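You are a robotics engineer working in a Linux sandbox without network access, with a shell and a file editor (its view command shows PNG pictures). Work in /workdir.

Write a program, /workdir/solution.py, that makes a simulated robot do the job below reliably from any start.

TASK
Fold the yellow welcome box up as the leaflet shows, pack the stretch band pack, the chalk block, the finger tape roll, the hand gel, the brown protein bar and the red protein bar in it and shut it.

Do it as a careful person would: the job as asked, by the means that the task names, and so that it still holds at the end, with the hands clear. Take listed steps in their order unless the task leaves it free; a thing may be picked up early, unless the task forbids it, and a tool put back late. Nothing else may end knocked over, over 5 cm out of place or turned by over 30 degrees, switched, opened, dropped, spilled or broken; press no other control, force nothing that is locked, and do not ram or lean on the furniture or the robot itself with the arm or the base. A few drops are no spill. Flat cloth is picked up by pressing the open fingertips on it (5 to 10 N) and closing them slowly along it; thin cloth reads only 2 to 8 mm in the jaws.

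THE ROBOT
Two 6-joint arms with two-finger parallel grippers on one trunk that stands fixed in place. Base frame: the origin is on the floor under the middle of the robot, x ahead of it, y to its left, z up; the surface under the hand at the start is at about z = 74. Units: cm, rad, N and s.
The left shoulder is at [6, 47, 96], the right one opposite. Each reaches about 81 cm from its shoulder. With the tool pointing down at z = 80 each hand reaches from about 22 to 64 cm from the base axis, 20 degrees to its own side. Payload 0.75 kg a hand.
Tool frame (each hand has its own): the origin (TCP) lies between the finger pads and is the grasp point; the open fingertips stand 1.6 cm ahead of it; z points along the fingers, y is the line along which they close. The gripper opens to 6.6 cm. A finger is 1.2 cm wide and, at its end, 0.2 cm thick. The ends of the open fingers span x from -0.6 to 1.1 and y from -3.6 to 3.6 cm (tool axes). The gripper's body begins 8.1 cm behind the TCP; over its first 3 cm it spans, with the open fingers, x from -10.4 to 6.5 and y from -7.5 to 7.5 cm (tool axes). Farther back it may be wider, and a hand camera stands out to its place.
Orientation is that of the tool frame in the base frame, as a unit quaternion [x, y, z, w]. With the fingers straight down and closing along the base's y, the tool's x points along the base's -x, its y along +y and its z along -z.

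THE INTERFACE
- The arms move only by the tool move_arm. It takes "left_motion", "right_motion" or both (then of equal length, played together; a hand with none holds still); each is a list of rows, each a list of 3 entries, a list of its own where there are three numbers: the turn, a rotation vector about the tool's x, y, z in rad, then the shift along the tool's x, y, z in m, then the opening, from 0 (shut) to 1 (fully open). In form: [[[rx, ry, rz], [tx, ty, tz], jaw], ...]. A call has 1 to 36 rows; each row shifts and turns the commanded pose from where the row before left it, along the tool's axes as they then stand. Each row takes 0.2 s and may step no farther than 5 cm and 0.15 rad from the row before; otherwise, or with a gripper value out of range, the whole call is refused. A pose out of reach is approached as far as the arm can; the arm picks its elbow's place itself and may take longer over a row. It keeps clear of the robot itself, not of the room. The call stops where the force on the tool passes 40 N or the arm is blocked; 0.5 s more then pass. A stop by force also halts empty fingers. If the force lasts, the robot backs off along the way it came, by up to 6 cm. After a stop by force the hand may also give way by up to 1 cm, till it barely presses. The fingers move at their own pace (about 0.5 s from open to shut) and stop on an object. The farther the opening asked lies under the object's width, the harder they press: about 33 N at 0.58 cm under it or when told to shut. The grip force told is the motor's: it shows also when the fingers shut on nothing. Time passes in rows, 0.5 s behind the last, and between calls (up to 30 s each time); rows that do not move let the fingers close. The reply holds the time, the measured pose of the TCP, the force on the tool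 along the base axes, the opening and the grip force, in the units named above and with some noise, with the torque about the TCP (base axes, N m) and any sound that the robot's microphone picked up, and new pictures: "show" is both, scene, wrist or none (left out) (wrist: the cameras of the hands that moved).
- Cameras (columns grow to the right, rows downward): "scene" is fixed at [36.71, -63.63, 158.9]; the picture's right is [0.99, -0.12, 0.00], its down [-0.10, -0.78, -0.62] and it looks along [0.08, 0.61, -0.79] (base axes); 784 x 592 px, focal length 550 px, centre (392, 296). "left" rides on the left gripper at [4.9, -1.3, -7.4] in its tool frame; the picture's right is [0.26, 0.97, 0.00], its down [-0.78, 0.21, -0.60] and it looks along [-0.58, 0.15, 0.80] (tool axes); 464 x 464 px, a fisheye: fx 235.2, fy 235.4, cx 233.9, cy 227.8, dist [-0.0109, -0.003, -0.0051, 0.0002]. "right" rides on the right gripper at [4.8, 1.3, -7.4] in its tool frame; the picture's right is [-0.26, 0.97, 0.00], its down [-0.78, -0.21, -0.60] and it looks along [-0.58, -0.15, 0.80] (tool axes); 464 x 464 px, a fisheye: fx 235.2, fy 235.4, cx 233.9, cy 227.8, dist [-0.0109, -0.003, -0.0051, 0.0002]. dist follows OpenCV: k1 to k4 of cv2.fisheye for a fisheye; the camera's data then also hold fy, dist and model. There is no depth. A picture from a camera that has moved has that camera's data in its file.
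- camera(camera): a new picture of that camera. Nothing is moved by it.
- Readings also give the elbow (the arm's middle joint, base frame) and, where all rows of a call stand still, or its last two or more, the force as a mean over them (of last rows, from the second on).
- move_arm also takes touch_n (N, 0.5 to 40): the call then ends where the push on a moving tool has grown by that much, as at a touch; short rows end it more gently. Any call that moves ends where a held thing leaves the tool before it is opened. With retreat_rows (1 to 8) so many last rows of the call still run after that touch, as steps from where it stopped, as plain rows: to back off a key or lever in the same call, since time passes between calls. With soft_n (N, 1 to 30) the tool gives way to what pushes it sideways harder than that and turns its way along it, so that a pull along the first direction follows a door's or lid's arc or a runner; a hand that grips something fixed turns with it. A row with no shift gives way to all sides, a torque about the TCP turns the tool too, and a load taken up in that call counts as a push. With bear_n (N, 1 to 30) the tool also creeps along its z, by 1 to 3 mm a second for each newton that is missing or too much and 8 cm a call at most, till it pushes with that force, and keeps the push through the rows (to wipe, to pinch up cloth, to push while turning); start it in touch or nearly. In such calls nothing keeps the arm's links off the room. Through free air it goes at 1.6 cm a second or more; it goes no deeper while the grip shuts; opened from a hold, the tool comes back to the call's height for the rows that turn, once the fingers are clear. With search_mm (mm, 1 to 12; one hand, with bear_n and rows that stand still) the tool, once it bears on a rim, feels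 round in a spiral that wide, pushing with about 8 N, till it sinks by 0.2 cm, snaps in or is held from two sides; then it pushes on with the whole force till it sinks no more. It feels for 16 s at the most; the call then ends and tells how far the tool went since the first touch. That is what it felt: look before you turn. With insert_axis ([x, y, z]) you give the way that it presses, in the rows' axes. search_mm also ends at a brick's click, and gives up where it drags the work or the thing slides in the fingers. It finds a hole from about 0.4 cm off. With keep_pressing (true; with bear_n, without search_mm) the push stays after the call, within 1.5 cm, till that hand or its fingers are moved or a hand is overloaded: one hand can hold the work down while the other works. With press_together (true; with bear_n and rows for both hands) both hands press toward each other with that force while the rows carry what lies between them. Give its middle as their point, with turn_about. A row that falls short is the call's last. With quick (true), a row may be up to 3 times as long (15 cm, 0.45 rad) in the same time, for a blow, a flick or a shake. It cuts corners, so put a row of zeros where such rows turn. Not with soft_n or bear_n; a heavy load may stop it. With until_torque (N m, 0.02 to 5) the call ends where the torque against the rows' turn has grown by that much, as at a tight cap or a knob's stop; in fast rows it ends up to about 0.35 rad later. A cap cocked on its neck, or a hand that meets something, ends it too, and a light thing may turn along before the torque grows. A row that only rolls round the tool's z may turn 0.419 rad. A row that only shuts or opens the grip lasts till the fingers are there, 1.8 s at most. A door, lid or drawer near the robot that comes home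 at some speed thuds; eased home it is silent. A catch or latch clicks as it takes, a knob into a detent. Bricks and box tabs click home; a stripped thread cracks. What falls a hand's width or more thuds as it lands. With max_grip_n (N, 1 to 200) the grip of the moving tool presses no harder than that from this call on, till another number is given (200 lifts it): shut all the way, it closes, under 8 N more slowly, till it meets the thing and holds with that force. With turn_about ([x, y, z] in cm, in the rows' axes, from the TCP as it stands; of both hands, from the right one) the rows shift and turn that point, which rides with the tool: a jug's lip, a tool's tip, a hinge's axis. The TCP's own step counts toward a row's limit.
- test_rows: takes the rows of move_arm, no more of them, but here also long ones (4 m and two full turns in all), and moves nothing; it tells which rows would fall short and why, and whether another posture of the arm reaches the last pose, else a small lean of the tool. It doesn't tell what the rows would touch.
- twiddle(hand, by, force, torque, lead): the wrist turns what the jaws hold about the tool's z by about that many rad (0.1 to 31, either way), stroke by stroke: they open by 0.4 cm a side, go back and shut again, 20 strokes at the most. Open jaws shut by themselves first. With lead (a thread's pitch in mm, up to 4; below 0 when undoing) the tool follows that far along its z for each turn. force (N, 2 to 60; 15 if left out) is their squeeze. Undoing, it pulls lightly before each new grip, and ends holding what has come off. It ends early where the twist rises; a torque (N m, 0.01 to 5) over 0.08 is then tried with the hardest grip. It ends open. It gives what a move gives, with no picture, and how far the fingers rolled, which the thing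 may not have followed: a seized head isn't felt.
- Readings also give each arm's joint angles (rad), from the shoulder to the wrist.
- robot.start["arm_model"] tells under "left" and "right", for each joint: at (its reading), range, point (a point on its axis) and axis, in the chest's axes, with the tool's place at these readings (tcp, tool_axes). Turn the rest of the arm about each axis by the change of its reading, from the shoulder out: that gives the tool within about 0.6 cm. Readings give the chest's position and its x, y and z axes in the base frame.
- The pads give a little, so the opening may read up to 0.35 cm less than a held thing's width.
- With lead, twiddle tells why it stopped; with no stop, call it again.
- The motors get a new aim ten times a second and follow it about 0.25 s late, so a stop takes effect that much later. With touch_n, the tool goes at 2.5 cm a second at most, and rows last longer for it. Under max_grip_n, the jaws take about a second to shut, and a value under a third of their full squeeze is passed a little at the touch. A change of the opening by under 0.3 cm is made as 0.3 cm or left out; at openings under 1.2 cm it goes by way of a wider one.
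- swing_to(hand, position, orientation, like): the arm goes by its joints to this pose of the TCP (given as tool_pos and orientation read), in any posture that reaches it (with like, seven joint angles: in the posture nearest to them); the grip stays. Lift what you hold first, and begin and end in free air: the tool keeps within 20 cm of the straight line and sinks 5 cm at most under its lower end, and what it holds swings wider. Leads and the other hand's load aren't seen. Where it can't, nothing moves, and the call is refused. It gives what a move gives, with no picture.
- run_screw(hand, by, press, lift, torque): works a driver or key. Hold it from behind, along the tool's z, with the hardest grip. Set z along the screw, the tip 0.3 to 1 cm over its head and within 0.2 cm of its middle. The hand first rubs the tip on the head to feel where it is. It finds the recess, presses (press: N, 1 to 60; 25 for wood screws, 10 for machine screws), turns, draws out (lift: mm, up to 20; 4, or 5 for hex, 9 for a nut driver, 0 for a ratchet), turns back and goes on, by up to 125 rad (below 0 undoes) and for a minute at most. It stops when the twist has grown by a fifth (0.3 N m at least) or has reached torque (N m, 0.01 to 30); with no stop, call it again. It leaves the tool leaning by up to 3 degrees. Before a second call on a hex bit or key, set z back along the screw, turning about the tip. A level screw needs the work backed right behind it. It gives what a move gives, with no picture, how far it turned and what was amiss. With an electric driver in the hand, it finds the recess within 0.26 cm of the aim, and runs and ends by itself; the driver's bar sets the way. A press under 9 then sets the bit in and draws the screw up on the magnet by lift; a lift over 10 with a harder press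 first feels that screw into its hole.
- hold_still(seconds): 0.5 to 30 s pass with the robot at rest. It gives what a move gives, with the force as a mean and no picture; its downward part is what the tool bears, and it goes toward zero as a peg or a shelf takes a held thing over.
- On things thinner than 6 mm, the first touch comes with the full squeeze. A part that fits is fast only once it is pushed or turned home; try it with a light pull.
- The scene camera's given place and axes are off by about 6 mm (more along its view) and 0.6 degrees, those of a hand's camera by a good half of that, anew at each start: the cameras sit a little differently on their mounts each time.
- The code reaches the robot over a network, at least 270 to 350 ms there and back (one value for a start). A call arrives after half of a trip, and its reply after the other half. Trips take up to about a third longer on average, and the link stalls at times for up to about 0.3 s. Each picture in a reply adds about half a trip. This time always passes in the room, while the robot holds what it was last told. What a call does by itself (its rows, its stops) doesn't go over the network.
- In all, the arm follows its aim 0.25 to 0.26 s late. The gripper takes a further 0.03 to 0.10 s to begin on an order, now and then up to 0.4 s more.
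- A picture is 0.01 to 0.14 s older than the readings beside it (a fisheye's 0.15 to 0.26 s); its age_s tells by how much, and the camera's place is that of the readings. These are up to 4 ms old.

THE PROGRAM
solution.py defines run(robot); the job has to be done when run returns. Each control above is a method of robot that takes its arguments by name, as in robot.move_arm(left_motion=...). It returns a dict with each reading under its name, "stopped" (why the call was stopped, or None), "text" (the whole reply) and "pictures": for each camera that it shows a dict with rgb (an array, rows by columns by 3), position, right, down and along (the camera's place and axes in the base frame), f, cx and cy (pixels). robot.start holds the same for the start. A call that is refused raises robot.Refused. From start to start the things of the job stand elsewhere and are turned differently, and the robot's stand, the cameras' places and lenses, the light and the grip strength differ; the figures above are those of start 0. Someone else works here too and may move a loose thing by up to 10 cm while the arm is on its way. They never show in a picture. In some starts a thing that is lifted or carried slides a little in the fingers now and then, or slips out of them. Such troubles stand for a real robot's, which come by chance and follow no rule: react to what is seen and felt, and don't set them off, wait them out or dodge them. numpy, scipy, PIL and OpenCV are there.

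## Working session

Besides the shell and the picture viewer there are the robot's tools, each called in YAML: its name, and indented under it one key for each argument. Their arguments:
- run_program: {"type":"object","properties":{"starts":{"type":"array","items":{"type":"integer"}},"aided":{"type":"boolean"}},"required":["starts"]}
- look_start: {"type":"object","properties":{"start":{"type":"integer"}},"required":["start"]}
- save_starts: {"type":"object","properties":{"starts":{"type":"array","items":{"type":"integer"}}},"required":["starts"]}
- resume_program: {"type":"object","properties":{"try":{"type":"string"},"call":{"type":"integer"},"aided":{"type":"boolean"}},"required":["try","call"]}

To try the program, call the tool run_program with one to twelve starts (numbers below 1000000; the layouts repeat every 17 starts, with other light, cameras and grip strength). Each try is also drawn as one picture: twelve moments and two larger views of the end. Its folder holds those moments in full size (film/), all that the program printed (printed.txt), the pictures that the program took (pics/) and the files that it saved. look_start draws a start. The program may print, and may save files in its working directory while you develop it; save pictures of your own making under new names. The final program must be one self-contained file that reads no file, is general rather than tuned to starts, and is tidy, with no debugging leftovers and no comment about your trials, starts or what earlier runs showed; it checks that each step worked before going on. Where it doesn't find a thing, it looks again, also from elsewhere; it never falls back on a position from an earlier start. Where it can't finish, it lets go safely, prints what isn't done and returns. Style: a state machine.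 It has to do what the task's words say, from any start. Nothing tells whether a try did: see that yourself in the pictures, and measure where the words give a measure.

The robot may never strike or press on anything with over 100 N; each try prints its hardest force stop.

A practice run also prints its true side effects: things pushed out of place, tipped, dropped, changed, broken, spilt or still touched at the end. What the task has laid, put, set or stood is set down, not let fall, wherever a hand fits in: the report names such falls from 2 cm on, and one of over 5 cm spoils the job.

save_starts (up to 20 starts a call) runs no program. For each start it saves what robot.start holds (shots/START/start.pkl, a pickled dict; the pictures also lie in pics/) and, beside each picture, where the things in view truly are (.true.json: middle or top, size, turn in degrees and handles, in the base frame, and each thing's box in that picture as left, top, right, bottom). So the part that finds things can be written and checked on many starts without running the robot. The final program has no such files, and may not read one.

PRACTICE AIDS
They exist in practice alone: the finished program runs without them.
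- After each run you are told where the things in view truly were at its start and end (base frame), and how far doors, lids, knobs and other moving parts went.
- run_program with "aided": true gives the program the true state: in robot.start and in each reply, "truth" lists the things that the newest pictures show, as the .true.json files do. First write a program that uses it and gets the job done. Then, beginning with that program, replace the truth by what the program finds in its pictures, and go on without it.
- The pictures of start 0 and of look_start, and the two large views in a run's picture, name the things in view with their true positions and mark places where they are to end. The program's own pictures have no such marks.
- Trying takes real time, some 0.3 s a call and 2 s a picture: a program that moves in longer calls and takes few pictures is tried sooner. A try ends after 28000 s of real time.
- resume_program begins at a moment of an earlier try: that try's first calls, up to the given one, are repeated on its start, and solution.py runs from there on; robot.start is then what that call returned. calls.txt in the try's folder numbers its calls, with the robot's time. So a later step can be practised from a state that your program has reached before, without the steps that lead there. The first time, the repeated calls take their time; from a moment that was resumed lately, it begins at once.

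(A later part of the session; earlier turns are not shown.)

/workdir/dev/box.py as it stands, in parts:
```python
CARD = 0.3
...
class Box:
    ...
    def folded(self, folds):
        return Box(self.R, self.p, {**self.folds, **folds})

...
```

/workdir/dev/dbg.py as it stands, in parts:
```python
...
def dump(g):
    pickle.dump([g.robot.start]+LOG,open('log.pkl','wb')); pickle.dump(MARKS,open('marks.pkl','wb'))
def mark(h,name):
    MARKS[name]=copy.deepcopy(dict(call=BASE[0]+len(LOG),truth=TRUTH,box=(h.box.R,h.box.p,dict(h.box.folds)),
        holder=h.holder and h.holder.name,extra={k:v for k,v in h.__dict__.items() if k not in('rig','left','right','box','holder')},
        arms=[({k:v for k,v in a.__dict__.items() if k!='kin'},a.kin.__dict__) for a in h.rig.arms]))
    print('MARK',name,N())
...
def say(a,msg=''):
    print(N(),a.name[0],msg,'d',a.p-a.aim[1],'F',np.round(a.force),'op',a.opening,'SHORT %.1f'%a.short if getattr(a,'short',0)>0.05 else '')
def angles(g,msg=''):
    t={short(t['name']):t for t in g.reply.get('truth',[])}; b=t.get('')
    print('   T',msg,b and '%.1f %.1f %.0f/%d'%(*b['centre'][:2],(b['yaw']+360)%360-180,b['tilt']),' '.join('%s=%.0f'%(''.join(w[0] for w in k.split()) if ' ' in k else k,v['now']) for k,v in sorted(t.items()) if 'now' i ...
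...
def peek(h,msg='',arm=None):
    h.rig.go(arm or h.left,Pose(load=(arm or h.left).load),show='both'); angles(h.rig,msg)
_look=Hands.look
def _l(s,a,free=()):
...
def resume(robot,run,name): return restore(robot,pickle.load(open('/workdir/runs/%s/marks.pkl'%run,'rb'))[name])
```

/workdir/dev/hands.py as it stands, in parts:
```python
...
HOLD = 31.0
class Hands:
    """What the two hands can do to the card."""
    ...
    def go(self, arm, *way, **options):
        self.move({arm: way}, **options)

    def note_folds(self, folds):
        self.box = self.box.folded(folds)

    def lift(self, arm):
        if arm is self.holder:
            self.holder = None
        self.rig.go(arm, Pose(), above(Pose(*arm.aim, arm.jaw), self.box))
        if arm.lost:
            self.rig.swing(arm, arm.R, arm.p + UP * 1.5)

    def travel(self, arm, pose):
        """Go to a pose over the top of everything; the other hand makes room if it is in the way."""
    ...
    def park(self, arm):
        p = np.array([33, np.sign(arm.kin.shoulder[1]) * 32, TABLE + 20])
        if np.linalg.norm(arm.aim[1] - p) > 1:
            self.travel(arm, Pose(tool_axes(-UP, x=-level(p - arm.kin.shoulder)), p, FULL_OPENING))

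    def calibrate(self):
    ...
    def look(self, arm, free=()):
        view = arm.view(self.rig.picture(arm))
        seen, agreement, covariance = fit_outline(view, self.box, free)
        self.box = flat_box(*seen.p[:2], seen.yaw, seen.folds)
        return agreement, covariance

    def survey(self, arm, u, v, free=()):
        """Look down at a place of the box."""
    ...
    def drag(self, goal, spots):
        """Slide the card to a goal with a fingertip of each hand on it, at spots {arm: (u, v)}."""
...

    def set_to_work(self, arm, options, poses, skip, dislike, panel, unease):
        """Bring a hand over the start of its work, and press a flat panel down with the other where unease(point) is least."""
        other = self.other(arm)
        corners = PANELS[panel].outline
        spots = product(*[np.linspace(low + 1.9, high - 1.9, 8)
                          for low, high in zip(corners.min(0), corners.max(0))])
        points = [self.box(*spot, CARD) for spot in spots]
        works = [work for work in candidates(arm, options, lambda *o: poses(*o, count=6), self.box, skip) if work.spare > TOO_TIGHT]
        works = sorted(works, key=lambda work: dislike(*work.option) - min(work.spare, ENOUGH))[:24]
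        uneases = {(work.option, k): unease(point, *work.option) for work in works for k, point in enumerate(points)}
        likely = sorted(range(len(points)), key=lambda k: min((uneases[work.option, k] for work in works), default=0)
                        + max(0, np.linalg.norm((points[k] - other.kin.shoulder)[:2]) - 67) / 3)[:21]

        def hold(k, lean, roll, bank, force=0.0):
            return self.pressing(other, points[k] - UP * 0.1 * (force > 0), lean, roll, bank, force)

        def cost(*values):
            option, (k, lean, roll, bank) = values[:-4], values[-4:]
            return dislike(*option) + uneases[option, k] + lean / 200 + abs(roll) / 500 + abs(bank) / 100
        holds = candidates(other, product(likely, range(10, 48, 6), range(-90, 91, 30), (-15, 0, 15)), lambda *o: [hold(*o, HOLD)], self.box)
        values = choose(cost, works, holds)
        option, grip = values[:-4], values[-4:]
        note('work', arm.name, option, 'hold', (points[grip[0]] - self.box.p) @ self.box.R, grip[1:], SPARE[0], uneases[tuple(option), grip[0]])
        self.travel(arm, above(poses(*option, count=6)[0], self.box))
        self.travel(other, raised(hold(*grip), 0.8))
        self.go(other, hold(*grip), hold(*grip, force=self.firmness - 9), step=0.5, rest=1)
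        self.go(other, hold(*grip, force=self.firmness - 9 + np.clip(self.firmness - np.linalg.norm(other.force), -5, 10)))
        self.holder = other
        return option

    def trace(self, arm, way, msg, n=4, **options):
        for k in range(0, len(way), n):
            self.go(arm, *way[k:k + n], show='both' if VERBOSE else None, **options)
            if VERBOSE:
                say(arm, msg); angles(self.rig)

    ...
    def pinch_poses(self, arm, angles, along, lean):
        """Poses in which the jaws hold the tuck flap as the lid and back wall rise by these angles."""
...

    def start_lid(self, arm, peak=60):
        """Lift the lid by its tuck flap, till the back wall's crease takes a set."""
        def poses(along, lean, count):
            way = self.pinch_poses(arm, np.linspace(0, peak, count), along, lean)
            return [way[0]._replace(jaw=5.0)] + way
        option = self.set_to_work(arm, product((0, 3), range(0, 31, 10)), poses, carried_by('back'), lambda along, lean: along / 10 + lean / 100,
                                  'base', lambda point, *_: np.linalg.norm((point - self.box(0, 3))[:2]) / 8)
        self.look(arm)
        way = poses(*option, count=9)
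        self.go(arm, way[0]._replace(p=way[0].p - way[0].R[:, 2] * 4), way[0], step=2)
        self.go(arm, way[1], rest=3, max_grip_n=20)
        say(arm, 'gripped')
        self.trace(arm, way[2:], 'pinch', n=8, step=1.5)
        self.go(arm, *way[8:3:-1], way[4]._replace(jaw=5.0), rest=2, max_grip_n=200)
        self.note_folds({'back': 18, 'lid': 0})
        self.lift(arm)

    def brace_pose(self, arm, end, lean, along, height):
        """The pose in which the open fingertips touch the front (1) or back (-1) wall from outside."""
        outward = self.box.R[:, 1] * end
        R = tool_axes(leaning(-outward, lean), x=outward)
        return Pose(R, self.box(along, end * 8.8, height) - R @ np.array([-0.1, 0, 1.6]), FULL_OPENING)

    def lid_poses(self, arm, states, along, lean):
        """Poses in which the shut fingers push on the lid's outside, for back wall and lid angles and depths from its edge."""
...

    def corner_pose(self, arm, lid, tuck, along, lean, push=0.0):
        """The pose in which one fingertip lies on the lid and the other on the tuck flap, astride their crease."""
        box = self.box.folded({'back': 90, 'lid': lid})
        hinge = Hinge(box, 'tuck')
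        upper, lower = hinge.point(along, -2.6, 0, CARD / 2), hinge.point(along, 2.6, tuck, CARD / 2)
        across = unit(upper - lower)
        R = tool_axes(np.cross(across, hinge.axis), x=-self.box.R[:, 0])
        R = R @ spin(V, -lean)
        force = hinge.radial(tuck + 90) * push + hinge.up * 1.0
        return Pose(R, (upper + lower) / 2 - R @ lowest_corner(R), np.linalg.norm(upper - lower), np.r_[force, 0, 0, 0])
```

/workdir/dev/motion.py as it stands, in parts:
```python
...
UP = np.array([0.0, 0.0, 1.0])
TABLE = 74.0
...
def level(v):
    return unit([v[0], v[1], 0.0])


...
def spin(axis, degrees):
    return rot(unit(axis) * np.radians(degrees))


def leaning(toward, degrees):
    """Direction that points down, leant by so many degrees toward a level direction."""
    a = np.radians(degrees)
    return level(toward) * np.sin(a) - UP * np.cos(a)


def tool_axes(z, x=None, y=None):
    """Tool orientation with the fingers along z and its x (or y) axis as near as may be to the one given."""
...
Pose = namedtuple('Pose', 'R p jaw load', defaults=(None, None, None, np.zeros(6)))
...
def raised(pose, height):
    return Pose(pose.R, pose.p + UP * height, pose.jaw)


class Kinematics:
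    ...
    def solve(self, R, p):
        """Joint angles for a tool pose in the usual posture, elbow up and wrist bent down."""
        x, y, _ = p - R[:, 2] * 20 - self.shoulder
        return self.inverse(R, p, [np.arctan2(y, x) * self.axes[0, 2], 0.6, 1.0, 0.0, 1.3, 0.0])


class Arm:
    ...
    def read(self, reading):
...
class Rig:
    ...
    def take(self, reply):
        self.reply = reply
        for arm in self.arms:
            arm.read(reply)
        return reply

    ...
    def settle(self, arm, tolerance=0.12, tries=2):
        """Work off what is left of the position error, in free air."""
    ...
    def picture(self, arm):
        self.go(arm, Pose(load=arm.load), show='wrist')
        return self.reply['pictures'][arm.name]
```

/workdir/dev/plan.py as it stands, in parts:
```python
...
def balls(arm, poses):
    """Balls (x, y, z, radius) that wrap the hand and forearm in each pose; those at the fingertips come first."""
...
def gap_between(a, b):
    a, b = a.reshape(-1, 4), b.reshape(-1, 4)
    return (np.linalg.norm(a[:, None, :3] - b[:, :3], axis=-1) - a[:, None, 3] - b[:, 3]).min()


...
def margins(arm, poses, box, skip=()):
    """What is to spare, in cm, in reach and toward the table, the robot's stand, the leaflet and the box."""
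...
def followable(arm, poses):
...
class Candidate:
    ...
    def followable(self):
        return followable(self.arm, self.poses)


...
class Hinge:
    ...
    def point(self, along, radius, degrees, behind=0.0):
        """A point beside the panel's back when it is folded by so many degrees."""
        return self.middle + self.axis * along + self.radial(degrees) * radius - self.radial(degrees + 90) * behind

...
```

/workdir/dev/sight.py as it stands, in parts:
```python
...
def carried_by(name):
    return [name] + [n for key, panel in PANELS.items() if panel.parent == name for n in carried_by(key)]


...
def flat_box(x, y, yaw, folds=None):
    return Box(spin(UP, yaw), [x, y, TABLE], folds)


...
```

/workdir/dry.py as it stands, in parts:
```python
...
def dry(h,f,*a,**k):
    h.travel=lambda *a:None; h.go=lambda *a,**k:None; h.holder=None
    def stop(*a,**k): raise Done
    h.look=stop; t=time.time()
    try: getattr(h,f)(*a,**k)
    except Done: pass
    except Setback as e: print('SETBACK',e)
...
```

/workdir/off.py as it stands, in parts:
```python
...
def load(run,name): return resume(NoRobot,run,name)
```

resume_program:
  try: "039_start0"
  call: 220
  aided: true

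```text
start 0: the program ran to its end; ended at 751 s after 69 calls; force stops 0; side effects: wb box is still touched; picture: runs/052_start0/film.png
truly, at the start (base frame, cm): yellow welcome box middle [43.5, -4.7, 74.1], turned 175.0 degrees; stretch band pack middle [49.8, 33.3, 75.0], turned 0.0 degrees; yellow welcome box inside top [43.4, -4.9, 74.3], turned 175.0 degrees; chalk block middle [46.4, 23.7, 75.1], turned -64.0 degrees; finger tape roll middle [63.5, 34.5, 75.2], turned -74.0 degrees; hand gel middle [57.1, 26.1, 75.0], turned -20.0 degrees; brown protein bar middle [32.9, 22.7, 74.9], turned -3.0 degrees; red protein bar middle [36.6, 33.2, 74.9], turned -24.0 degrees; yellow welcome box right side middle [30.1, -3.5, 74.1], turned to 0.0 degrees (shut 90.0, open 0.0); yellow welcome box right front ear middle [31.2, 7.7, 74.1], turned to -0.0 degrees (shut 90.0, open 0.0); yellow welcome box right back ear middle [29.1, -14.7, 74.1], turned to 0.0 degrees (shut 90.0, open 0.0); yellow welcome box front wall middle [44.6, 6.6, 74.1], turned to -0.0 degrees (shut 90.0, open 0.0); yellow welcome box wall top middle [44.8, 9.7, 74.1], turned to -0.0 degrees (shut 90.0, open 0.0); small yellow plate middle [56.5, 40.5, 78.6], turned 0.0 degrees; medium green plate middle [56.5, 44.9, 79.6], turned 0.0 degrees; yellow welcome box inner wall middle [45.1, 12.7, 74.1], turned to -0.0 degrees (shut 90.0, open 0.0)
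truly, at the end (base frame, cm): yellow welcome box middle [43.5, 6.1, 74.1], turned -178.0 degrees; stretch band pack middle [49.8, 33.3, 75.0], turned 0.0 degrees; yellow welcome box inside top [43.5, 6.0, 74.3], turned -178.0 degrees; chalk block middle [46.4, 23.7, 75.1], turned -64.0 degrees; finger tape roll middle [63.5, 34.5, 75.2], turned -74.0 degrees; hand gel middle [57.1, 26.1, 75.0], turned -20.0 degrees; brown protein bar middle [32.9, 22.7, 74.9], turned -3.0 degrees; red protein bar middle [36.6, 33.2, 74.9], turned -24.0 degrees; yellow welcome box inner wall middle [43.2, 14.1, 76.9], turned to 87.7 degrees (shut 90.0, open 0.0); yellow welcome box front wall middle [43.1, 14.8, 76.9], turned to 89.5 degrees (shut 90.0, open 0.0); yellow welcome box wall top middle [43.2, 14.5, 79.6], turned to 91.6 degrees (shut 90.0, open 0.0); yellow welcome box lid flap middle [44.6, -24.1, 81.4], turned to 68.4 degrees (shut 90.0, open 0.0); yellow welcome box right side middle [32.8, 5.7, 76.9], turned to 89.4 degrees (shut 90.0, open 0.0); yellow welcome box left front ear middle [50.9, 14.8, 76.9], turned to 89.6 degrees (shut 90.0, open 0.0); yellow welcome box left side middle [54.1, 6.5, 76.9], turned to 89.4 degrees (shut 90.0, open 0.0); yellow welcome box right back ear middle [36.0, -2.6, 76.9], turned to 88.1 degrees (shut 90.0, open 0.0)
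truly, parts that move: yellow welcome box right side turns from 90 (shut) to 0 (open) degrees: 0 at the start, 0 to 89.4 on the way, 89.4 at the end; yellow welcome box right front ear turns from 90 (shut) to 0 (open) degrees: -0 at the start, -0 to 89.6 on the way, 89.6 at the end; yellow welcome box right back ear turns from 90 (shut) to 0 (open) degrees: 0 at the start, 0 to 88.3 on the way, 88.1 at the end; yellow welcome box front wall turns from 90 (shut) to 0 (open) degrees: -0 at the start, -0 to 89.5 on the way, 89.5 at the end; yellow welcome box wall top turns from 90 (shut) to 0 (open) degrees: -0 at the start, -0 to 91.7 on the way, 91.6 at the end; yellow welcome box inner wall turns from 90 (shut) to 0 (open) degrees: -0 at the start, -0 to 87.7 on the way, 87.7 at the end; yellow welcome box left back ear turns from 90 (shut) to 0 (open) degrees: 87.6 at the start, 87.5 to 87.6 on the way, 87.5 at the end; yellow welcome box left side turns from 90 (shut) to 0 (open) degrees: 89.5 at the start, 89.4 to 89.5 on the way, 89.4 at the end
#220 work right [3, 10, 0, 1] hold [ -8.31 -19.64   0.3 ] [40, 0, 15] 1.61 0.44
   V [43.21  5.91] 1.4 q 1.00 {} sd [0.15 0.03] [0.3]   T  43.4 6.0 2/0 fbe=88 nbe=88 ns=89
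#227 felt -0.1 0.07
#228 r dug d [ 0.08 -0.07 -0.07] F [ -4. -15.  13.] op 6.6 
#228 l  d [-0.11  0.42  0.15] F [ 0.  2. 29.] op 0.0 
#229 r started d [0.15 0.34 0.24] F [ -1. -12.  -1.] op 6.6 
   T  43.2 6.2 2/0 fbe=88 nbe=88 ns=89 tuck=40
   V [43.1   6.38] 1.8 q 0.92 {} sd [0.19 0.03] [0.3]   T  43.1 6.3 2/0 fbe=88 nbe=88 ns=89 tuck=68
MARK tuck #238
#238 work right [0, 10, 35, 1] hold [ -5.94 -21.43   0.3 ] [46, 0, 0] 0.9 0.07
   V [43.19  5.76] 2.0 q 0.97 {} sd [0.07 0.09] [0.2]   T  43.2 6.1 2/0 fbe=88 nbe=88 ns=89 tuck=68
#246 felt -0.13 0.01
#247 r dug d [-0.01 -0.21 -0.04] F [27.  7.  6.] op 6.61 
#247 l  d [-0.14  0.37  0.05] F [  1. -13.  26.] op 0.0 
#248 r started d [-0.06 -0.23 -0.01] F [19.  3. -0.] op 6.6 
   T  43.2 6.1 2/0 fbe=88 fw=37 nbe=88 ns=89 tuck=68
   V [43.13  4.97] 1.8 q 0.99 {} sd [0.1  0.43] [0.3]   T  43.2 6.2 2/0 fbe=88 fw=93 nbe=88 ns=89 tuck=68
MARK far wing #257
#257 work right [1.8, 10, 30, 1] hold [ -1.19 -16.06   0.3 ] [40, -60, 0] -0.17 0.37
#257 conflict right
   V [43.13  5.86] 2.0 q 1.00 {} sd [0.07 0.08] [0.2]   T  43.2 6.0 2/0 fbe=88 fw=93 nbe=88 ns=89 tuck=68
#266 felt -0.03 0.04
#267 r dug d [-0.23 -0.22 -0.03] F [-21.  -8.  23.] op 6.61 
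#267 l  d [-0.21  0.24  0.09] F [ 12. -15.  25.] op 0.0 
#268 r started d [-0.28 -0.26 -0.59] F [-17.  -3.  -1.] op 6.61 
   T  43.2 6.1 2/0 fbe=88 fw=93 nbe=88 ns=89 nw=28 tuck=68
   V [43.07  5.89] 3.1 q 0.92 {} sd [0.08 0.16] [0.2]   T  43.3 6.3 2/0 fbe=88 fw=92 nbe=88 ns=89 nw=92 tuck=68
MARK near wing #277
#277 work right [0, 20] hold [-1.25  2.89  0.3 ] [10, 0, 0] 0.66 0.16
   V [43.14  6.07] 2.1 q 1.00 {} sd [0.15 0.06] [0.4]   T  43.3 6.2 2/0 ffe=90 fs=89 front=90 inner=88 nbe=88 ns=89 rim=92 tuck=68
#285 r gripped d [0.43 0.06 0.29] F [-3. -2.  2.] op 0.2 
#286 r pinch d [ 0.35 -0.32  0.04] F [ -7. -13.  -0.] op 0.22 
   T  43.4 6.2 2/0 fs=89 front=90 inner=88 lid=14 nbe=88 ns=89 rim=92 tuck=67
   V [43.02  5.74] 0.3 q 0.56 {} sd [0.2  0.08] [0.7]   T  43.5 6.1 2/0 ffe=90 fs=89 front=90 inner=88 nbe=88 ns=89 rim=92 tuck=68
MARK lid started #289
```

```bash
cd /workdir && cat > dev/e9.py <<'E'
def run(robot):
    h=resume(robot,'052_start0','lid started'); g=h.rig; L,R=g.arms
    try:
        h.lift(L); h.note_folds({'back':18,'lid':0})
        h.travel(L,raised(h.brace_pose(L,1,48,0,3.2),6)); h.look(L); h.note_folds({'back':18,'lid':0})
        p=h.brace_pose(L,1,48,0,3.2); h.go(L,p._replace(p=p.p+h.box.R[:,1]*0.8),p._replace(p=p.p+h.box.R[:,1]*0.1),step=1.5)
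        states=[(8,0,1.5),(18,2,2),(30,10,2.5),(45,18,3),(60,25,4),(75,32,5),(86,40,6),(90,48,7),(90,55,7),(90,61,7)]
        way=h.lid_poses(R,states,0,46)
        h.travel(R,Pose(way[0].R,way[0].p-h.box.R[:,1]*5,0.0))
        h.trace(R,way,'push',n=3,step=1.5)
        h.note_folds({'back':90,'lid':61}); mark(h,'over')
        c=h.corner_pose(L,62,68,0,0); c=c._replace(load=np.zeros(6))
        p=h.brace_pose(L,1,48,0,3.2)
        h.go(L,Pose(p=p.p+h.box.R[:,1]*5+UP*3),Pose(c.R@spin(U,0),c.p+UP*3+h.box.R[:,1]*7,c.jaw),show='both'); angles(g)
        mark(h,'near')
    finally: dump(g)
E
./mk.sh motion.py box.py sight.py plan.py hands.py dbg.py e9.py; cat > t1.py <<'E'
exec(open('/workdir/dry.py').read())
h=load('052_start0','lid started'); L,R=h.rig.arms
states=[(8,0,1.5),(18,2,2),(30,10,2.5),(45,18,3),(60,25,4),(75,32,5),(86,40,6),(90,48,7),(90,55,7),(90,61,7)]
way=h.lid_poses(R,states,0,46)
print(followable(R,way),[R.kin.solve(p.R,p.p)[0][4].round(2) for p in way])
for t in (68,90,100):
  c=h.corner_pose(L,62,t,0,0); print(gap_between(balls(L,[c]),balls(R,way[-1:])))
E
python3 t1.py
```

```text
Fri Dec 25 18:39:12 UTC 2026
True [np.float64(0.45), np.float64(0.47), np.float64(0.52), np.float64(0.56), np.float64(0.53), np.float64(0.46), np.float64(0.4), np.float64(0.37), np.float64(0.36), np.float64(0.35)]
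-0.41719339212393214
1.0935659848319719
1.8508527106066945
```

```bash
cd /workdir && python3 - <<'E'
s=open('dev/hands.py').read()
s=s.replace("def corner_pose(self, arm, lid, tuck, along, lean, push=0.0):","def corner_pose(self, arm, lid, tuck, along, lean, push=0.0, hover=0.0):")
s=s.replace("hinge.point(along, -2.6, 0, CARD / 2), hinge","hinge.point(along, -2.6, 0, CARD / 2 + hover), hinge")
open('dev/hands.py','w').write(s)
E
cat > dev/e9.py <<'E'
def run(robot):
    h=resume(robot,'052_start0','lid started'); g=h.rig; L,R=g.arms
    try:
        h.lift(L); h.note_folds({'back':18,'lid':0})
        h.travel(L,raised(h.brace_pose(L,1,48,0,3.2),6)); h.look(L); h.note_folds({'back':18,'lid':0})
        p=h.brace_pose(L,1,48,0,3.2); h.go(L,p._replace(p=p.p+h.box.R[:,1]*0.8),p._replace(p=p.p+h.box.R[:,1]*0.1),step=1.5)
        states=[(8,0,1.5),(18,2,2),(30,10,2.5),(45,18,3),(60,25,4),(75,32,5),(86,40,6),(90,48,7),(90,55,8),(90,61,8)]
        way=h.lid_poses(R,states,0,46)
        h.travel(R,Pose(way[0].R,way[0].p-h.box.R[:,1]*5,0.0))
        h.trace(R,way,'push',n=3,step=1.5)
        h.note_folds({'back':90,'lid':61}); mark(h,'over')
        v=h.box.R[:,1]
        c=h.corner_pose(L,62,68,0,0,hover=0.8); c=c._replace(load=np.zeros(6))
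        h.go(L,Pose(p=p.p+v*5+UP*3),Pose(c.R,c.p+UP*3+v*9,c.jaw),Pose(c.R,c.p+UP*3+v*2,c.jaw),show='both'); angles(g)
        mark(h,'near')
        h.go(L,c,h.corner_pose(L,65,72,0,0,push=0.5,hover=0.3),step=1,show='both'); say(L,'taken'); angles(g)
        b=h.brace_pose(R,-1,45,0,1.5)
        h.go(R,Pose(p=R.aim[1]-v*6+UP*2),Pose(b.R,b.p-v*5+UP*5,b.jaw),Pose(b.R,b.p-v*2,b.jaw),show='both'); angles(g)
        h.go(R,b,step=0.7,show='both'); say(R,'braced'); angles(g); mark(h,'braced')
        for lid,t,f in ((66,90,2.5),(67,112,5)):
            h.go(L,h.corner_pose(L,lid,t,0,0,push=f),step=0.6,show='both'); say(L,'tuck'); say(R); angles(g)
        g.settle(L); say(L,'settled')
        for lid,t,f in ((73,112,5),(79,112,5),(81,80,0),(86,45,0),(90,20,0)):
            h.go(L,h.corner_pose(L,lid,t,0,0,push=f),step=0.6,show='both'); say(L,'down'); angles(g)
        h.go(L,Pose(load=np.r_[-UP*10,0,0,0]),rest=2,show='both'); say(L,'pressed'); angles(g)
        h.go(L,Pose(p=L.aim[1]+UP*8),step=1); h.go(R,Pose(p=R.aim[1]+UP*6-v*6))
        g.take(robot.hold_still(seconds=20)); peek(h,'end')
    finally: dump(g)
E
./mk.sh motion.py box.py sight.py plan.py hands.py dbg.py e9.py
```

```text
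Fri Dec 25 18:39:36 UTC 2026
```

resume_program:
  try: "052_start0"
  call: 289
  aided: true

```text
start 0: the program crashed; ended at 783 s after 11 calls; force stops 0; side effects: wb box lid is still touched; picture: runs/053_start0/film.png
truly, at the start (base frame, cm): yellow welcome box middle [43.5, -4.7, 74.1], turned 175.0 degrees; stretch band pack middle [49.8, 33.3, 75.0], turned 0.0 degrees; yellow welcome box inside top [43.4, -4.9, 74.3], turned 175.0 degrees; chalk block middle [46.4, 23.7, 75.1], turned -64.0 degrees; finger tape roll middle [63.5, 34.5, 75.2], turned -74.0 degrees; hand gel middle [57.1, 26.1, 75.0], turned -20.0 degrees; brown protein bar middle [32.9, 22.7, 74.9], turned -3.0 degrees; red protein bar middle [36.6, 33.2, 74.9], turned -24.0 degrees; yellow welcome box right side middle [30.1, -3.5, 74.1], turned to 0.0 degrees (shut 90.0, open 0.0); yellow welcome box right front ear middle [31.2, 7.7, 74.1], turned to -0.0 degrees (shut 90.0, open 0.0); yellow welcome box right back ear middle [29.1, -14.7, 74.1], turned to 0.0 degrees (shut 90.0, open 0.0); yellow welcome box front wall middle [44.6, 6.6, 74.1], turned to -0.0 degrees (shut 90.0, open 0.0); yellow welcome box wall top middle [44.8, 9.7, 74.1], turned to -0.0 degrees (shut 90.0, open 0.0); small yellow plate middle [56.5, 40.5, 78.6], turned 0.0 degrees; medium green plate middle [56.5, 44.9, 79.6], turned 0.0 degrees; yellow welcome box inner wall middle [45.1, 12.7, 74.1], turned to -0.0 degrees (shut 90.0, open 0.0)
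truly, at the end (base frame, cm): yellow welcome box middle [49.4, 7.1, 82.0], turned -175.0 degrees; stretch band pack middle [49.8, 33.3, 75.0], turned 0.0 degrees; yellow welcome box inside top [49.4, 6.9, 82.1], turned -175.0 degrees; chalk block middle [46.4, 23.7, 75.1], turned -64.0 degrees; hand gel middle [57.1, 26.1, 75.0], turned -20.0 degrees; brown protein bar middle [32.9, 22.7, 74.9], turned -3.0 degrees; red protein bar middle [36.6, 33.2, 74.9], turned -24.0 degrees; yellow welcome box back wall middle [50.5, -1.6, 84.8], turned to 86.1 degrees (shut 90.0, open 0.0); yellow welcome box wall top middle [49.2, 15.5, 87.3], turned to 90.7 degrees (shut 90.0, open 0.0); yellow welcome box front wall middle [48.9, 15.8, 84.6], turned to 89.5 degrees (shut 90.0, open 0.0); yellow welcome box inner wall middle [48.9, 15.1, 84.6], turned to 88.6 degrees (shut 90.0, open 0.0); yellow welcome box right back ear middle [42.8, -1.9, 85.7], turned to 89.4 degrees (shut 90.0, open 0.0); yellow welcome box left back ear middle [58.2, -0.4, 84.0], turned to 89.4 degrees (shut 90.0, open 0.0); yellow welcome box lid middle [51.6, -0.8, 95.6], turned to 9.3 degrees (shut 90.0, open 0.0); yellow welcome box right side middle [39.1, 6.2, 85.8], turned to 89.4 degrees (shut 90.0, open 0.0); yellow welcome box left side middle [60.3, 8.1, 83.6], turned to 89.4 degrees (shut 90.0, open 0.0)
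truly, parts that move: yellow welcome box right side turns from 90 (shut) to 0 (open) degrees: 0 at the start, 0 to 89.4 on the way, 89.4 at the end; yellow welcome box right front ear turns from 90 (shut) to 0 (open) degrees: -0 at the start, -0 to 89.6 on the way, 89.6 at the end; yellow welcome box right back ear turns from 90 (shut) to 0 (open) degrees: 0 at the start, 0 to 90.1 on the way, 89.4 at the end; yellow welcome box front wall turns from 90 (shut) to 0 (open) degrees: -0 at the start, -0 to 90.5 on the way, 89.5 at the end; yellow welcome box wall top turns from 90 (shut) to 0 (open) degrees: -0 at the start, -0 to 91.7 on the way, 90.7 at the end; yellow welcome box inner wall turns from 90 (shut) to 0 (open) degrees: -0 at the start, -0 to 88.6 on the way, 88.6 at the end; yellow welcome box left back ear turns from 90 (shut) to 0 (open) degrees: 87.6 at the start, 87.5 to 90.1 on the way, 89.4 at the end; yellow welcome box left side turns from 90 (shut) to 0 (open) degrees: 89.5 at the start, 89.4 to 89.5 on the way, 89.4 at the end
   V [43.22  5.9 ] 1.8 q 0.42 {} sd [0.06 0.05] [0.5]   T  43.5 6.2 2/0 ffe=90 front=90 inner=88 lid=-1 ns=89 nw=92 rim=92 tuck=68
#295 r push d [0.2  0.13 0.29] F [-0. -2. -4.] op 0.0 
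   T  43.5 6.1 2/3 fw=92 front=90 inner=88 lid=4 ns=89 nw=92 rim=91 tuck=69
#296 r push d [ 0.03 -0.04  0.07] F [-5. -6.  2.] op 0.0 
   T  43.4 5.8 2/43 back=45 fbe=88 fs=89 fw=92 front=90 lid=2 nbe=88 ns=89 nw=92 rim=91 tuck=69
#297 r push d [ 2.48 -0.97  3.19] F [ -6. -16.  21.] op 0.0 
   T  45.7 8.5 5/54 back=32 fbe=88 fs=89 fw=92 front=90 inner=88 lid=2 nbe=88 ns=89 nw=92 rim=91
#298 r push d [ 2.88 -1.23  3.44] F [-10. -24.  23.] op 0.0 
   T  46.1 8.9 6/53 back=33 fbe=88 fs=89 fw=92 front=90 inner=88 lid=2 nbe=88 ns=89 nw=92 rim=91
MARK over #298
   T  48.6 8.5 3/11 back=90 fbe=90 front=90 inner=88 lid=18 nbe=90 ns=89 rim=91
MARK near #299
#300 STOP stopped in row 5 (right hand): the arm was blocked (hand on something outside); the commanded pose is now the measured o
Traceback (most recent call last):
  File "solution.py", line 1205, in run
    h.go(L,c,h.corner_pose(L,65,72,0,0,push=0.5,hover=0.3),step=1,show='both'); say(L,'taken'); angles(g)
    ~~~~^^^^^^^^^^^^^^^^^^^^^^^^^^^^^^^^^^^^^^^^^^^^^^^^^^^^^^^^^^^^^^^^^^^^^^
  File "solution.py", line 776, in go
    self.move({arm: way}, **options)
    ~~~~~~~~~^^^^^^^^^^^^^^^^^^^^^^^
  File "solution.py", line 773, in move
    raise Setback('an arm was stopped')
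<run_path>.Setback: an arm was stopped
```

```bash
cd /workdir && python3 - <<'E'
import json,numpy as np,glob
T=json.load(open('shots/0/pics/000_scene.true.json'))
T=T if isinstance(T,list) else T.get('things',T)
for t in T:
    if 'welcome' not in t['name'] or 'inside' in t['name']: print({k:v for k,v in t.items() if k!='box'})
names=['stretch band pack','chalk block','finger tape roll','hand gel','brown protein bar','red protein bar','small yellow plate','yellow welcome box']
for s in range(17):
    D={}
    for f in glob.glob(f'shots/{s}/pics/*.true.json'):
        T=json.load(open(f)); T=T if isinstance(T,list) else T.get('things',T)
        D.update({t['name']:t for t in T})
    print(s,' | '.join('%4.1f %4.1f %4.0f'%(*D[n]['centre'][:2],D[n]['yaw']) if n in D else '      -       ' for n in names))
    for n,t in D.items():
        if s<17 and n not in names and 'welcome' not in n and s in(3,5,12): print('    ',n,t['centre'],t['size'])
E
```

```text
{'name': 'stretch band pack', 'centre': [49.8, 33.3, 75.0], 'size': [8.2, 4.6, 2.1], 'yaw': 0.0, 'tilt': 0, 'foot_top_z': [74.0, 76.1]}
{'name': 'yellow welcome box inside', 'top': [43.4, -4.9, 74.3], 'size': [18.6, 13.6], 'yaw': 175.0}
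{'name': 'chalk block', 'centre': [46.4, 23.7, 75.1], 'size': [5.2, 5.2, 2.3], 'yaw': -64.0, 'tilt': 0, 'foot_top_z': [74.0, 76.3]}
{'name': 'finger tape roll', 'centre': [63.5, 34.5, 75.2], 'size': [4.9, 4.9, 2.4], 'yaw': -74.0, 'tilt': 0, 'foot_top_z': [74.0, 76.4]}
{'name': 'hand gel', 'centre': [57.1, 26.1, 75.0], 'size': [7.4, 3.4, 2.0], 'yaw': -20.0, 'tilt': 0, 'foot_top_z': [74.0, 76.0]}
{'name': 'brown protein bar', 'centre': [32.9, 22.7, 74.9], 'size': [10.8, 3.2, 1.8], 'yaw': -3.0, 'tilt': 0, 'foot_top_z': [74.0, 75.8]}
{'name': 'red protein bar', 'centre': [36.6, 33.2, 74.9], 'size': [10.8, 3.2, 1.8], 'yaw': -24.0, 'tilt': 0, 'foot_top_z': [74.0, 75.8]}
{'name': 'small yellow plate', 'centre': [56.5, 40.5, 78.6], 'size': [7.9, 7.9, 1.1], 'yaw': 0.0, 'tilt': 90, 'foot_top_z': [74.6, 82.5]}
{'name': 'medium green plate', 'centre': [56.5, 44.9, 79.6], 'size': [9.9, 9.9, 1.3], 'yaw': 0.0, 'tilt': 90, 'foot_top_z': [74.6, 84.5]}
0 49.8 33.3    0 | 46.4 23.7  -64 | 63.5 34.5  -74 | 57.1 26.1  -20 | 32.9 22.7   -3 | 36.6 33.2  -24 | 56.5 40.5    0 | 43.5 -4.7  175
1 46.1 37.8   -4 | 45.5 25.7 -115 | 57.6 28.9 -113 | 54.5 21.0    3 | 34.0 22.1   14 | 34.3 32.2  -16 | 56.5 40.5    0 | 39.5 -3.4 -168
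2 48.1 33.9  -21 | 46.2 24.3  -89 | 62.1 32.2  -65 | 55.4 22.6  -15 | 33.9 21.5   15 | 35.2 31.1   14 | 56.5 40.5    0 | 42.3 -2.7 -162
3 48.2 34.0   -4 | 46.3 25.7  -90 | 58.4 33.1 -111 | 54.7 25.3   11 | 35.7 26.8   11 | 36.2 33.7   -3 | 56.5 40.5    0 | 48.1 -2.6 -173
     medium green plate [56.5, 44.9, 79.6] [9.9, 9.9, 1.3]
4 45.7 34.3    7 | 45.3 26.7  -86 | 56.2 34.0 -110 | 54.9 24.8   -5 | 32.7 25.2    7 | 34.0 33.0  -22 |       -        | 41.6 -0.7 -153
5 46.5 35.3   10 | 46.5 26.7  -87 | 61.1 31.6  -87 | 58.2 21.5   -4 | 35.2 24.2   15 | 34.9 33.4   27 | 56.5 40.5    0 | 40.0 -4.3  168
     medium green plate [56.5, 44.9, 79.6] [9.9, 9.9, 1.3]
     large red plate [56.5, 49.3, 80.3] [11.5, 11.5, 1.4]
     star collar [45.5, 46.0, 74.9] [5.8, 5.1, 1.8]
6 58.0  0.4  -52 | 53.7 -7.7 -145 | 64.0 -9.6 -128 | 52.1 -18.4  -43 | 38.8 -1.3  -34 | 45.5  1.5  -38 |       -        | 27.8 -27.5  130
7 45.7 35.3   -3 | 46.3 26.9  -69 | 57.0 33.7  -85 | 55.7 24.5  -15 | 32.2 24.2   -3 | 33.2 32.2    8 |       -        | 43.3 -2.3 -161
8 48.9 32.4   -4 | 46.0 25.7  -91 | 63.7 31.4  -91 | 55.2 24.8   -8 | 32.6 24.9    7 | 35.8 32.0  -12 |       -        | 43.6 -0.5  166
9 48.9 32.7    0 | 47.9 25.7  -93 | 61.7 34.5  -74 | 61.6 24.9  -11 | 36.1 23.7    6 | 36.7 33.8    6 |       -        | 44.1 -3.3  172
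10 48.4 33.2    3 | 45.5 26.0  -97 | 59.5 31.9  -92 | 55.0 24.2    7 | 32.7 26.4  -17 | 34.9 34.2   -5 |       -        | 41.7  0.0 -157
11 49.1 32.9   14 | 47.5 22.2  -65 | 59.7 35.1  -83 | 57.9 25.6   10 | 33.8 22.7   10 | 34.6 33.3   13 | 56.5 40.5    0 | 41.0 -3.5  167
12 46.4 34.9    7 | 46.8 24.5  -88 | 58.7 34.5  -88 | 55.7 25.5  -17 | 34.8 27.7    4 | 33.5 34.1    2 |       -        | 39.9 -2.0 -169
13 47.5 32.7  -12 | 47.0 25.0  -93 | 56.8 32.7  -96 | 59.8 21.4  -12 | 33.4 25.0   11 | 33.7 34.6    9 | 56.5 40.5    0 | 40.7 -0.6 -170
14 45.8 32.7  -11 | 45.2 23.0  -72 | 58.2 30.2  -73 | 61.4 20.6  -16 | 33.4 24.6   20 | 33.3 34.0   11 |       -        | 44.4 -2.9 -168
15 49.1 32.2   -7 | 47.5 23.5  -77 | 59.0 34.5  -85 | 59.7 23.9   19 | 33.2 21.9    8 | 33.4 32.0   13 |       -        | 43.1 -2.2  180
16 49.7 33.5    4 | 45.5 26.5  -96 | 59.8 29.1  -82 | 54.5 22.5    5 | 33.7 23.1   20 | 35.0 31.8  -14 | 56.5 40.5    0 | 44.6 -0.1 -163
```

```bash
cd /workdir && python3 - <<'E'
s=open('dev/hands.py').read()
s=s.replace("def set_to_work(self, arm, options, poses, skip, dislike, panel, unease):","def set_to_work(self, arm, options, poses, skip, dislike, panel, unease, later=None):")
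s=s.replace("lambda *o: [hold(*o, HOLD)], self.box)","lambda *o: [hold(*o, self.firmness)], later or self.box)")
i=s.index("    def start_lid("); j=s.index("    def brace_pose(")
s=s[:i]+'''    def raise_back(self, arm):
        """Lift the lid by its tuck flap till a finger fits under it, then push it on till the back wall stands."""
        states = [(8, 0, 1.5), (18, 2, 2), (30, 5, 2.5), (45, 8, 3.5), (60, 10, 6), (75, 12, 8), (88, 13, 8), (90, 17, 8)]

        def pinch(along, lean, count):
            way = self.pinch_poses(arm, np.linspace(0, 60, count), along, lean)
            return [way[0]._replace(jaw=5.0)] + way
        option = self.set_to_work(arm, product((0, 3), range(0, 31, 10)), pinch, carried_by('back'), lambda along, lean: along / 10 + lean / 100,
                                  'base', lambda point, *_: np.linalg.norm((point - self.box(0, 3))[:2]) / 8,
                                  self.box.folded({'back': 90, 'lid': 22}))
        self.look(arm)
        way = pinch(*option, count=9)
        self.go(arm, way[0]._replace(p=way[0].p - way[0].R[:, 2] * 4), way[0], step=2)
        self.go(arm, way[1], rest=3, max_grip_n=20)
        self.trace(arm, way[2:], 'pinch', n=8, step=1.5)
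        self.go(arm, *way[8:3:-1], way[4]._replace(jaw=5.0), rest=2, max_grip_n=200)
        self.note_folds({'back': 18, 'lid': 0})
        self.lift(arm)
        way = self.lid_poses(arm, states, 0, 46)
        behind = Pose(way[0].R, way[0].p - self.box.R[:, 1] * 6, 0.0)
        self.travel(arm, behind)
        self.trace(arm, way, 'push', n=4, step=1.5)
        self.rig.take(self.rig.robot.hold_still(seconds=3))
        self.note_folds({'back': 55, 'lid': 3})
        self.go(arm, *way[:2:-1], Pose(p=way[3].p - self.box.R[:, 1] * 6), step=2.5)

    def place(self, x, y, yaw, spots, slack=1.0):
        for _ in range(3):
            self.survey(self.right, 0, -14)
            if np.linalg.norm(self.box.p[:2] - [x, y]) < slack and abs(self.box.yaw - yaw) < 2.5 * slack:
                return
            self.drag(flat_box(x, y, yaw, self.box.folds), spots)

'''+s[j:]
open('dev/hands.py','w').write(s)
E
cat > dev/e9.py <<'E'
def run(robot):
    h=resume(robot,'052_start0','near wing'); g=h.rig; L,R=g.arms
    try:
        h.lift(L); h.park(L)
        h.place(41,3.5,0,{L:(0,1),R:(0,-22)},1.3); mark(h,'placed')
        h.firmness=16
        h.raise_back(R); h.lift(L); h.park(R); peek(h,'',L); mark(h,'back up')
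    finally: dump(g)
E
./mk.sh motion.py box.py sight.py plan.py hands.py dbg.py e9.py; cat > t1.py <<'E'
exec(open('/workdir/dry.py').read())
h=load('052_start0','near wing'); L,R=h.rig.arms
h.firmness=16
for x,y,a in ((41,3.5,0),(40,2.5,3),(42,4.5,-3),(40,2.5,-3)):
    h.box=flat_box(x,y,a,h.box.folds)
    dry(h,'raise_back',R)
    states = [(8, 0, 1.5), (18, 2, 2), (30, 5, 2.5), (45, 8, 3.5), (60, 10, 6), (75, 12, 8), (88, 13, 8), (90, 17, 8)]
    way=h.lid_poses(R,states,0,46); way=[Pose(way[0].R, way[0].p - h.box.R[:, 1] * 6, 0.0)]+way
    print(followable(R,way),[R.kin.solve(p.R,p.p)[0][[2,4]].round(2) for p in way[:3]],margins(R,way,h.box,carried_by('back')))
print(R.kin.limits)
E
python3 t1.py
```

```text
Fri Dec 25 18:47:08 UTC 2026
#277 work right [0, 10] hold [1.25 0.96 0.3 ] [10, -90, -15] 0.77 0.3
True [array([2.25, 0.54]), array([2.2 , 0.47]), array([2.2 , 0.47])] [11.32  2.88 11.48 21.62 10.23]
#277 work right [0, 10] hold [1.25 0.96 0.3 ] [10, -90, -15] 0.76 0.3
True [array([2.21, 0.56]), array([2.18, 0.49]), array([2.18, 0.5 ])] [12.02  2.87 12.09 20.6  10.23]
#277 work right [3, 10] hold [1.25 0.96 0.3 ] [10, -90, -15] 0.77 0.3
True [array([2.29, 0.51]), array([2.21, 0.44]), array([2.21, 0.44])] [10.6   2.88 10.56 22.32 10.24]
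#277 work right [0, 10] hold [1.25 0.96 0.3 ] [10, -90, -15] 0.77 0.3
True [array([2.37, 0.53]), array([2.31, 0.46]), array([2.31, 0.45])] [12.54  2.88  8.57 24.3  10.24]
[[-3.05  3.05]
 [-1.82  1.22]
 [ 0.03  3.11]
 [-3.05  3.05]
 [-1.83  2.2 ]
 [-3.05  3.05]]
```

resume_program:
  try: "052_start0"
  call: 277
  aided: true

```text
start 0: the program ran to its end; ended at 803 s after 29 calls; force stops 0; side effects: none; picture: runs/054_start0/film.png
truly, at the start (base frame, cm): yellow welcome box middle [43.5, -4.7, 74.1], turned 175.0 degrees; stretch band pack middle [49.8, 33.3, 75.0], turned 0.0 degrees; yellow welcome box inside top [43.4, -4.9, 74.3], turned 175.0 degrees; chalk block middle [46.4, 23.7, 75.1], turned -64.0 degrees; finger tape roll middle [63.5, 34.5, 75.2], turned -74.0 degrees; hand gel middle [57.1, 26.1, 75.0], turned -20.0 degrees; brown protein bar middle [32.9, 22.7, 74.9], turned -3.0 degrees; red protein bar middle [36.6, 33.2, 74.9], turned -24.0 degrees; yellow welcome box right side middle [30.1, -3.5, 74.1], turned to 0.0 degrees (shut 90.0, open 0.0); yellow welcome box right front ear middle [31.2, 7.7, 74.1], turned to -0.0 degrees (shut 90.0, open 0.0); yellow welcome box right back ear middle [29.1, -14.7, 74.1], turned to 0.0 degrees (shut 90.0, open 0.0); yellow welcome box front wall middle [44.6, 6.6, 74.1], turned to -0.0 degrees (shut 90.0, open 0.0); yellow welcome box wall top middle [44.8, 9.7, 74.1], turned to -0.0 degrees (shut 90.0, open 0.0); small yellow plate middle [56.5, 40.5, 78.6], turned 0.0 degrees; medium green plate middle [56.5, 44.9, 79.6], turned 0.0 degrees; yellow welcome box inner wall middle [45.1, 12.7, 74.1], turned to -0.0 degrees (shut 90.0, open 0.0)
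truly, at the end (base frame, cm): yellow welcome box middle [41.6, 3.9, 74.1], turned -179.0 degrees; stretch band pack middle [49.8, 33.3, 75.0], turned 0.0 degrees; yellow welcome box inside top [41.6, 3.7, 74.3], turned -179.0 degrees; chalk block middle [46.4, 23.7, 75.1], turned -64.0 degrees; finger tape roll middle [63.5, 34.5, 75.2], turned -74.0 degrees; hand gel middle [57.1, 26.1, 75.0], turned -20.0 degrees; brown protein bar middle [32.9, 22.7, 74.9], turned -3.0 degrees; red protein bar middle [36.6, 33.2, 74.9], turned -24.0 degrees; yellow welcome box lid flap middle [42.0, -21.3, 89.8], turned to 68.1 degrees (shut 90.0, open 0.0); yellow welcome box right lid wing middle [31.8, -14.7, 84.5], turned to 91.7 degrees (shut 90.0, open 0.0); yellow welcome box wall top middle [41.4, 12.2, 79.6], turned to 91.6 degrees (shut 90.0, open 0.0); yellow welcome box lid middle [41.9, -15.5, 82.6], turned to 0.2 degrees (shut 90.0, open 0.0); yellow welcome box front wall middle [41.4, 12.5, 76.9], turned to 89.5 degrees (shut 90.0, open 0.0); yellow welcome box inner wall middle [41.4, 11.8, 76.9], turned to 87.7 degrees (shut 90.0, open 0.0); yellow welcome box left side middle [52.2, 4.1, 76.9], turned to 89.4 degrees (shut 90.0, open 0.0); yellow welcome box left lid wing middle [52.0, -14.3, 84.5], turned to 92.5 degrees (shut 90.0, open 0.0)
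truly, parts that move: yellow welcome box right side turns from 90 (shut) to 0 (open) degrees: 0 at the start, 0 to 89.4 on the way, 89.4 at the end; yellow welcome box right front ear turns from 90 (shut) to 0 (open) degrees: -0 at the start, -0 to 89.6 on the way, 89.6 at the end; yellow welcome box right back ear turns from 90 (shut) to 0 (open) degrees: 0 at the start, 0 to 88.3 on the way, 88.2 at the end; yellow welcome box front wall turns from 90 (shut) to 0 (open) degrees: -0 at the start, -0 to 89.5 on the way, 89.5 at the end; yellow welcome box wall top turns from 90 (shut) to 0 (open) degrees: -0 at the start, -0 to 91.7 on the way, 91.6 at the end; yellow welcome box inner wall turns from 90 (shut) to 0 (open) degrees: -0 at the start, -0 to 87.7 on the way, 87.7 at the end; yellow welcome box left back ear turns from 90 (shut) to 0 (open) degrees: 87.6 at the start, 87.5 to 88.8 on the way, 88.8 at the end; yellow welcome box left side turns from 90 (shut) to 0 (open) degrees: 89.5 at the start, 89.4 to 89.5 on the way, 89.4 at the end
   V [43.24  6.23] 1.8 q 0.98 {} sd [0.1  0.11] [0.3]   T  43.3 6.2 2/0 fbe=88 fs=89 fw=92 nbe=88 ns=89 nw=92
   V [41.3   3.88] 0.6 q 0.96 {} sd [0.08 0.11] [0.3]   T  41.5 3.9 1/0 fbe=88 fs=89 front=90 inner=88 nfe=90 ns=89 rim=92
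MARK placed #288
#288 work right [0, 10] hold [1.25 0.96 0.3 ] [10, -90, -15] 0.55 0.3
   V [41.33  3.73] 0.5 q 0.99 {} sd [0.13 0.05] [0.3]   T  41.5 3.9 1/0 fbe=88 ffe=90 fs=89 front=90 inner=88 ns=89 rim=92 tuck=68
#296 r pinch d [ 0.25 -0.29  0.05] F [ -9. -13.   1.] op 0.22 
   T  41.5 3.9 1/0 fbe=88 fs=89 front=90 inner=88 lid=13 ns=89 rim=92 tuck=67
#300 r push d [ 0.23 -0.05  0.2 ] F [-1. -2. -5.] op 0.0 
   T  41.6 3.9 1/0 fbe=88 fs=89 front=90 inner=88 lid=8 ns=89 rim=92 tuck=69
#301 r push d [ 0.2  -0.17  0.19] F [-5. -7.  1.] op 0.0 
   T  41.6 3.9 1/0 back=90 fw=92 front=90 inner=88 lid=14 nw=92 rim=92 tuck=68
   T  41.6 3.9 1/0 fs=89 fw=92 front=90 inner=88 nw=92 rim=92 tuck=68
MARK back up #306
```

```bash
cd /workdir && cat > dev/e8.py <<'E'
def run(robot):
    h=Hands(robot); g=h.rig; L,R=g.arms
    try:
        T=[t for t in robot.start['truth'] if t['name']=='yellow welcome box'][0]
        h.box=flat_box(*T['centre'][:2],T['yaw']+180)
        h.calibrate()
        h.park(R)
        for x,y,z,lean in ((37,29,16,0),(50,29,16,10),(60,28,14,20)):
            p=np.array([x,y,TABLE+z]); away=level(p-L.kin.shoulder)
            h.travel(L,Pose(tool_axes(leaning(away,lean),x=-away),p,6.6)); g.picture(L)
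        h.go(L,Pose(p=[28,50,104]),show='scene')
        mark(h,'end')
    finally: dump(g)
E
./mk.sh motion.py box.py sight.py plan.py hands.py dbg.py e8.py; sed -i 's/^_look=Hands.look/QUIET=False\n_look=Hands.look/' dev/dbg.py
```

```text
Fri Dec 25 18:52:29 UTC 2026
```

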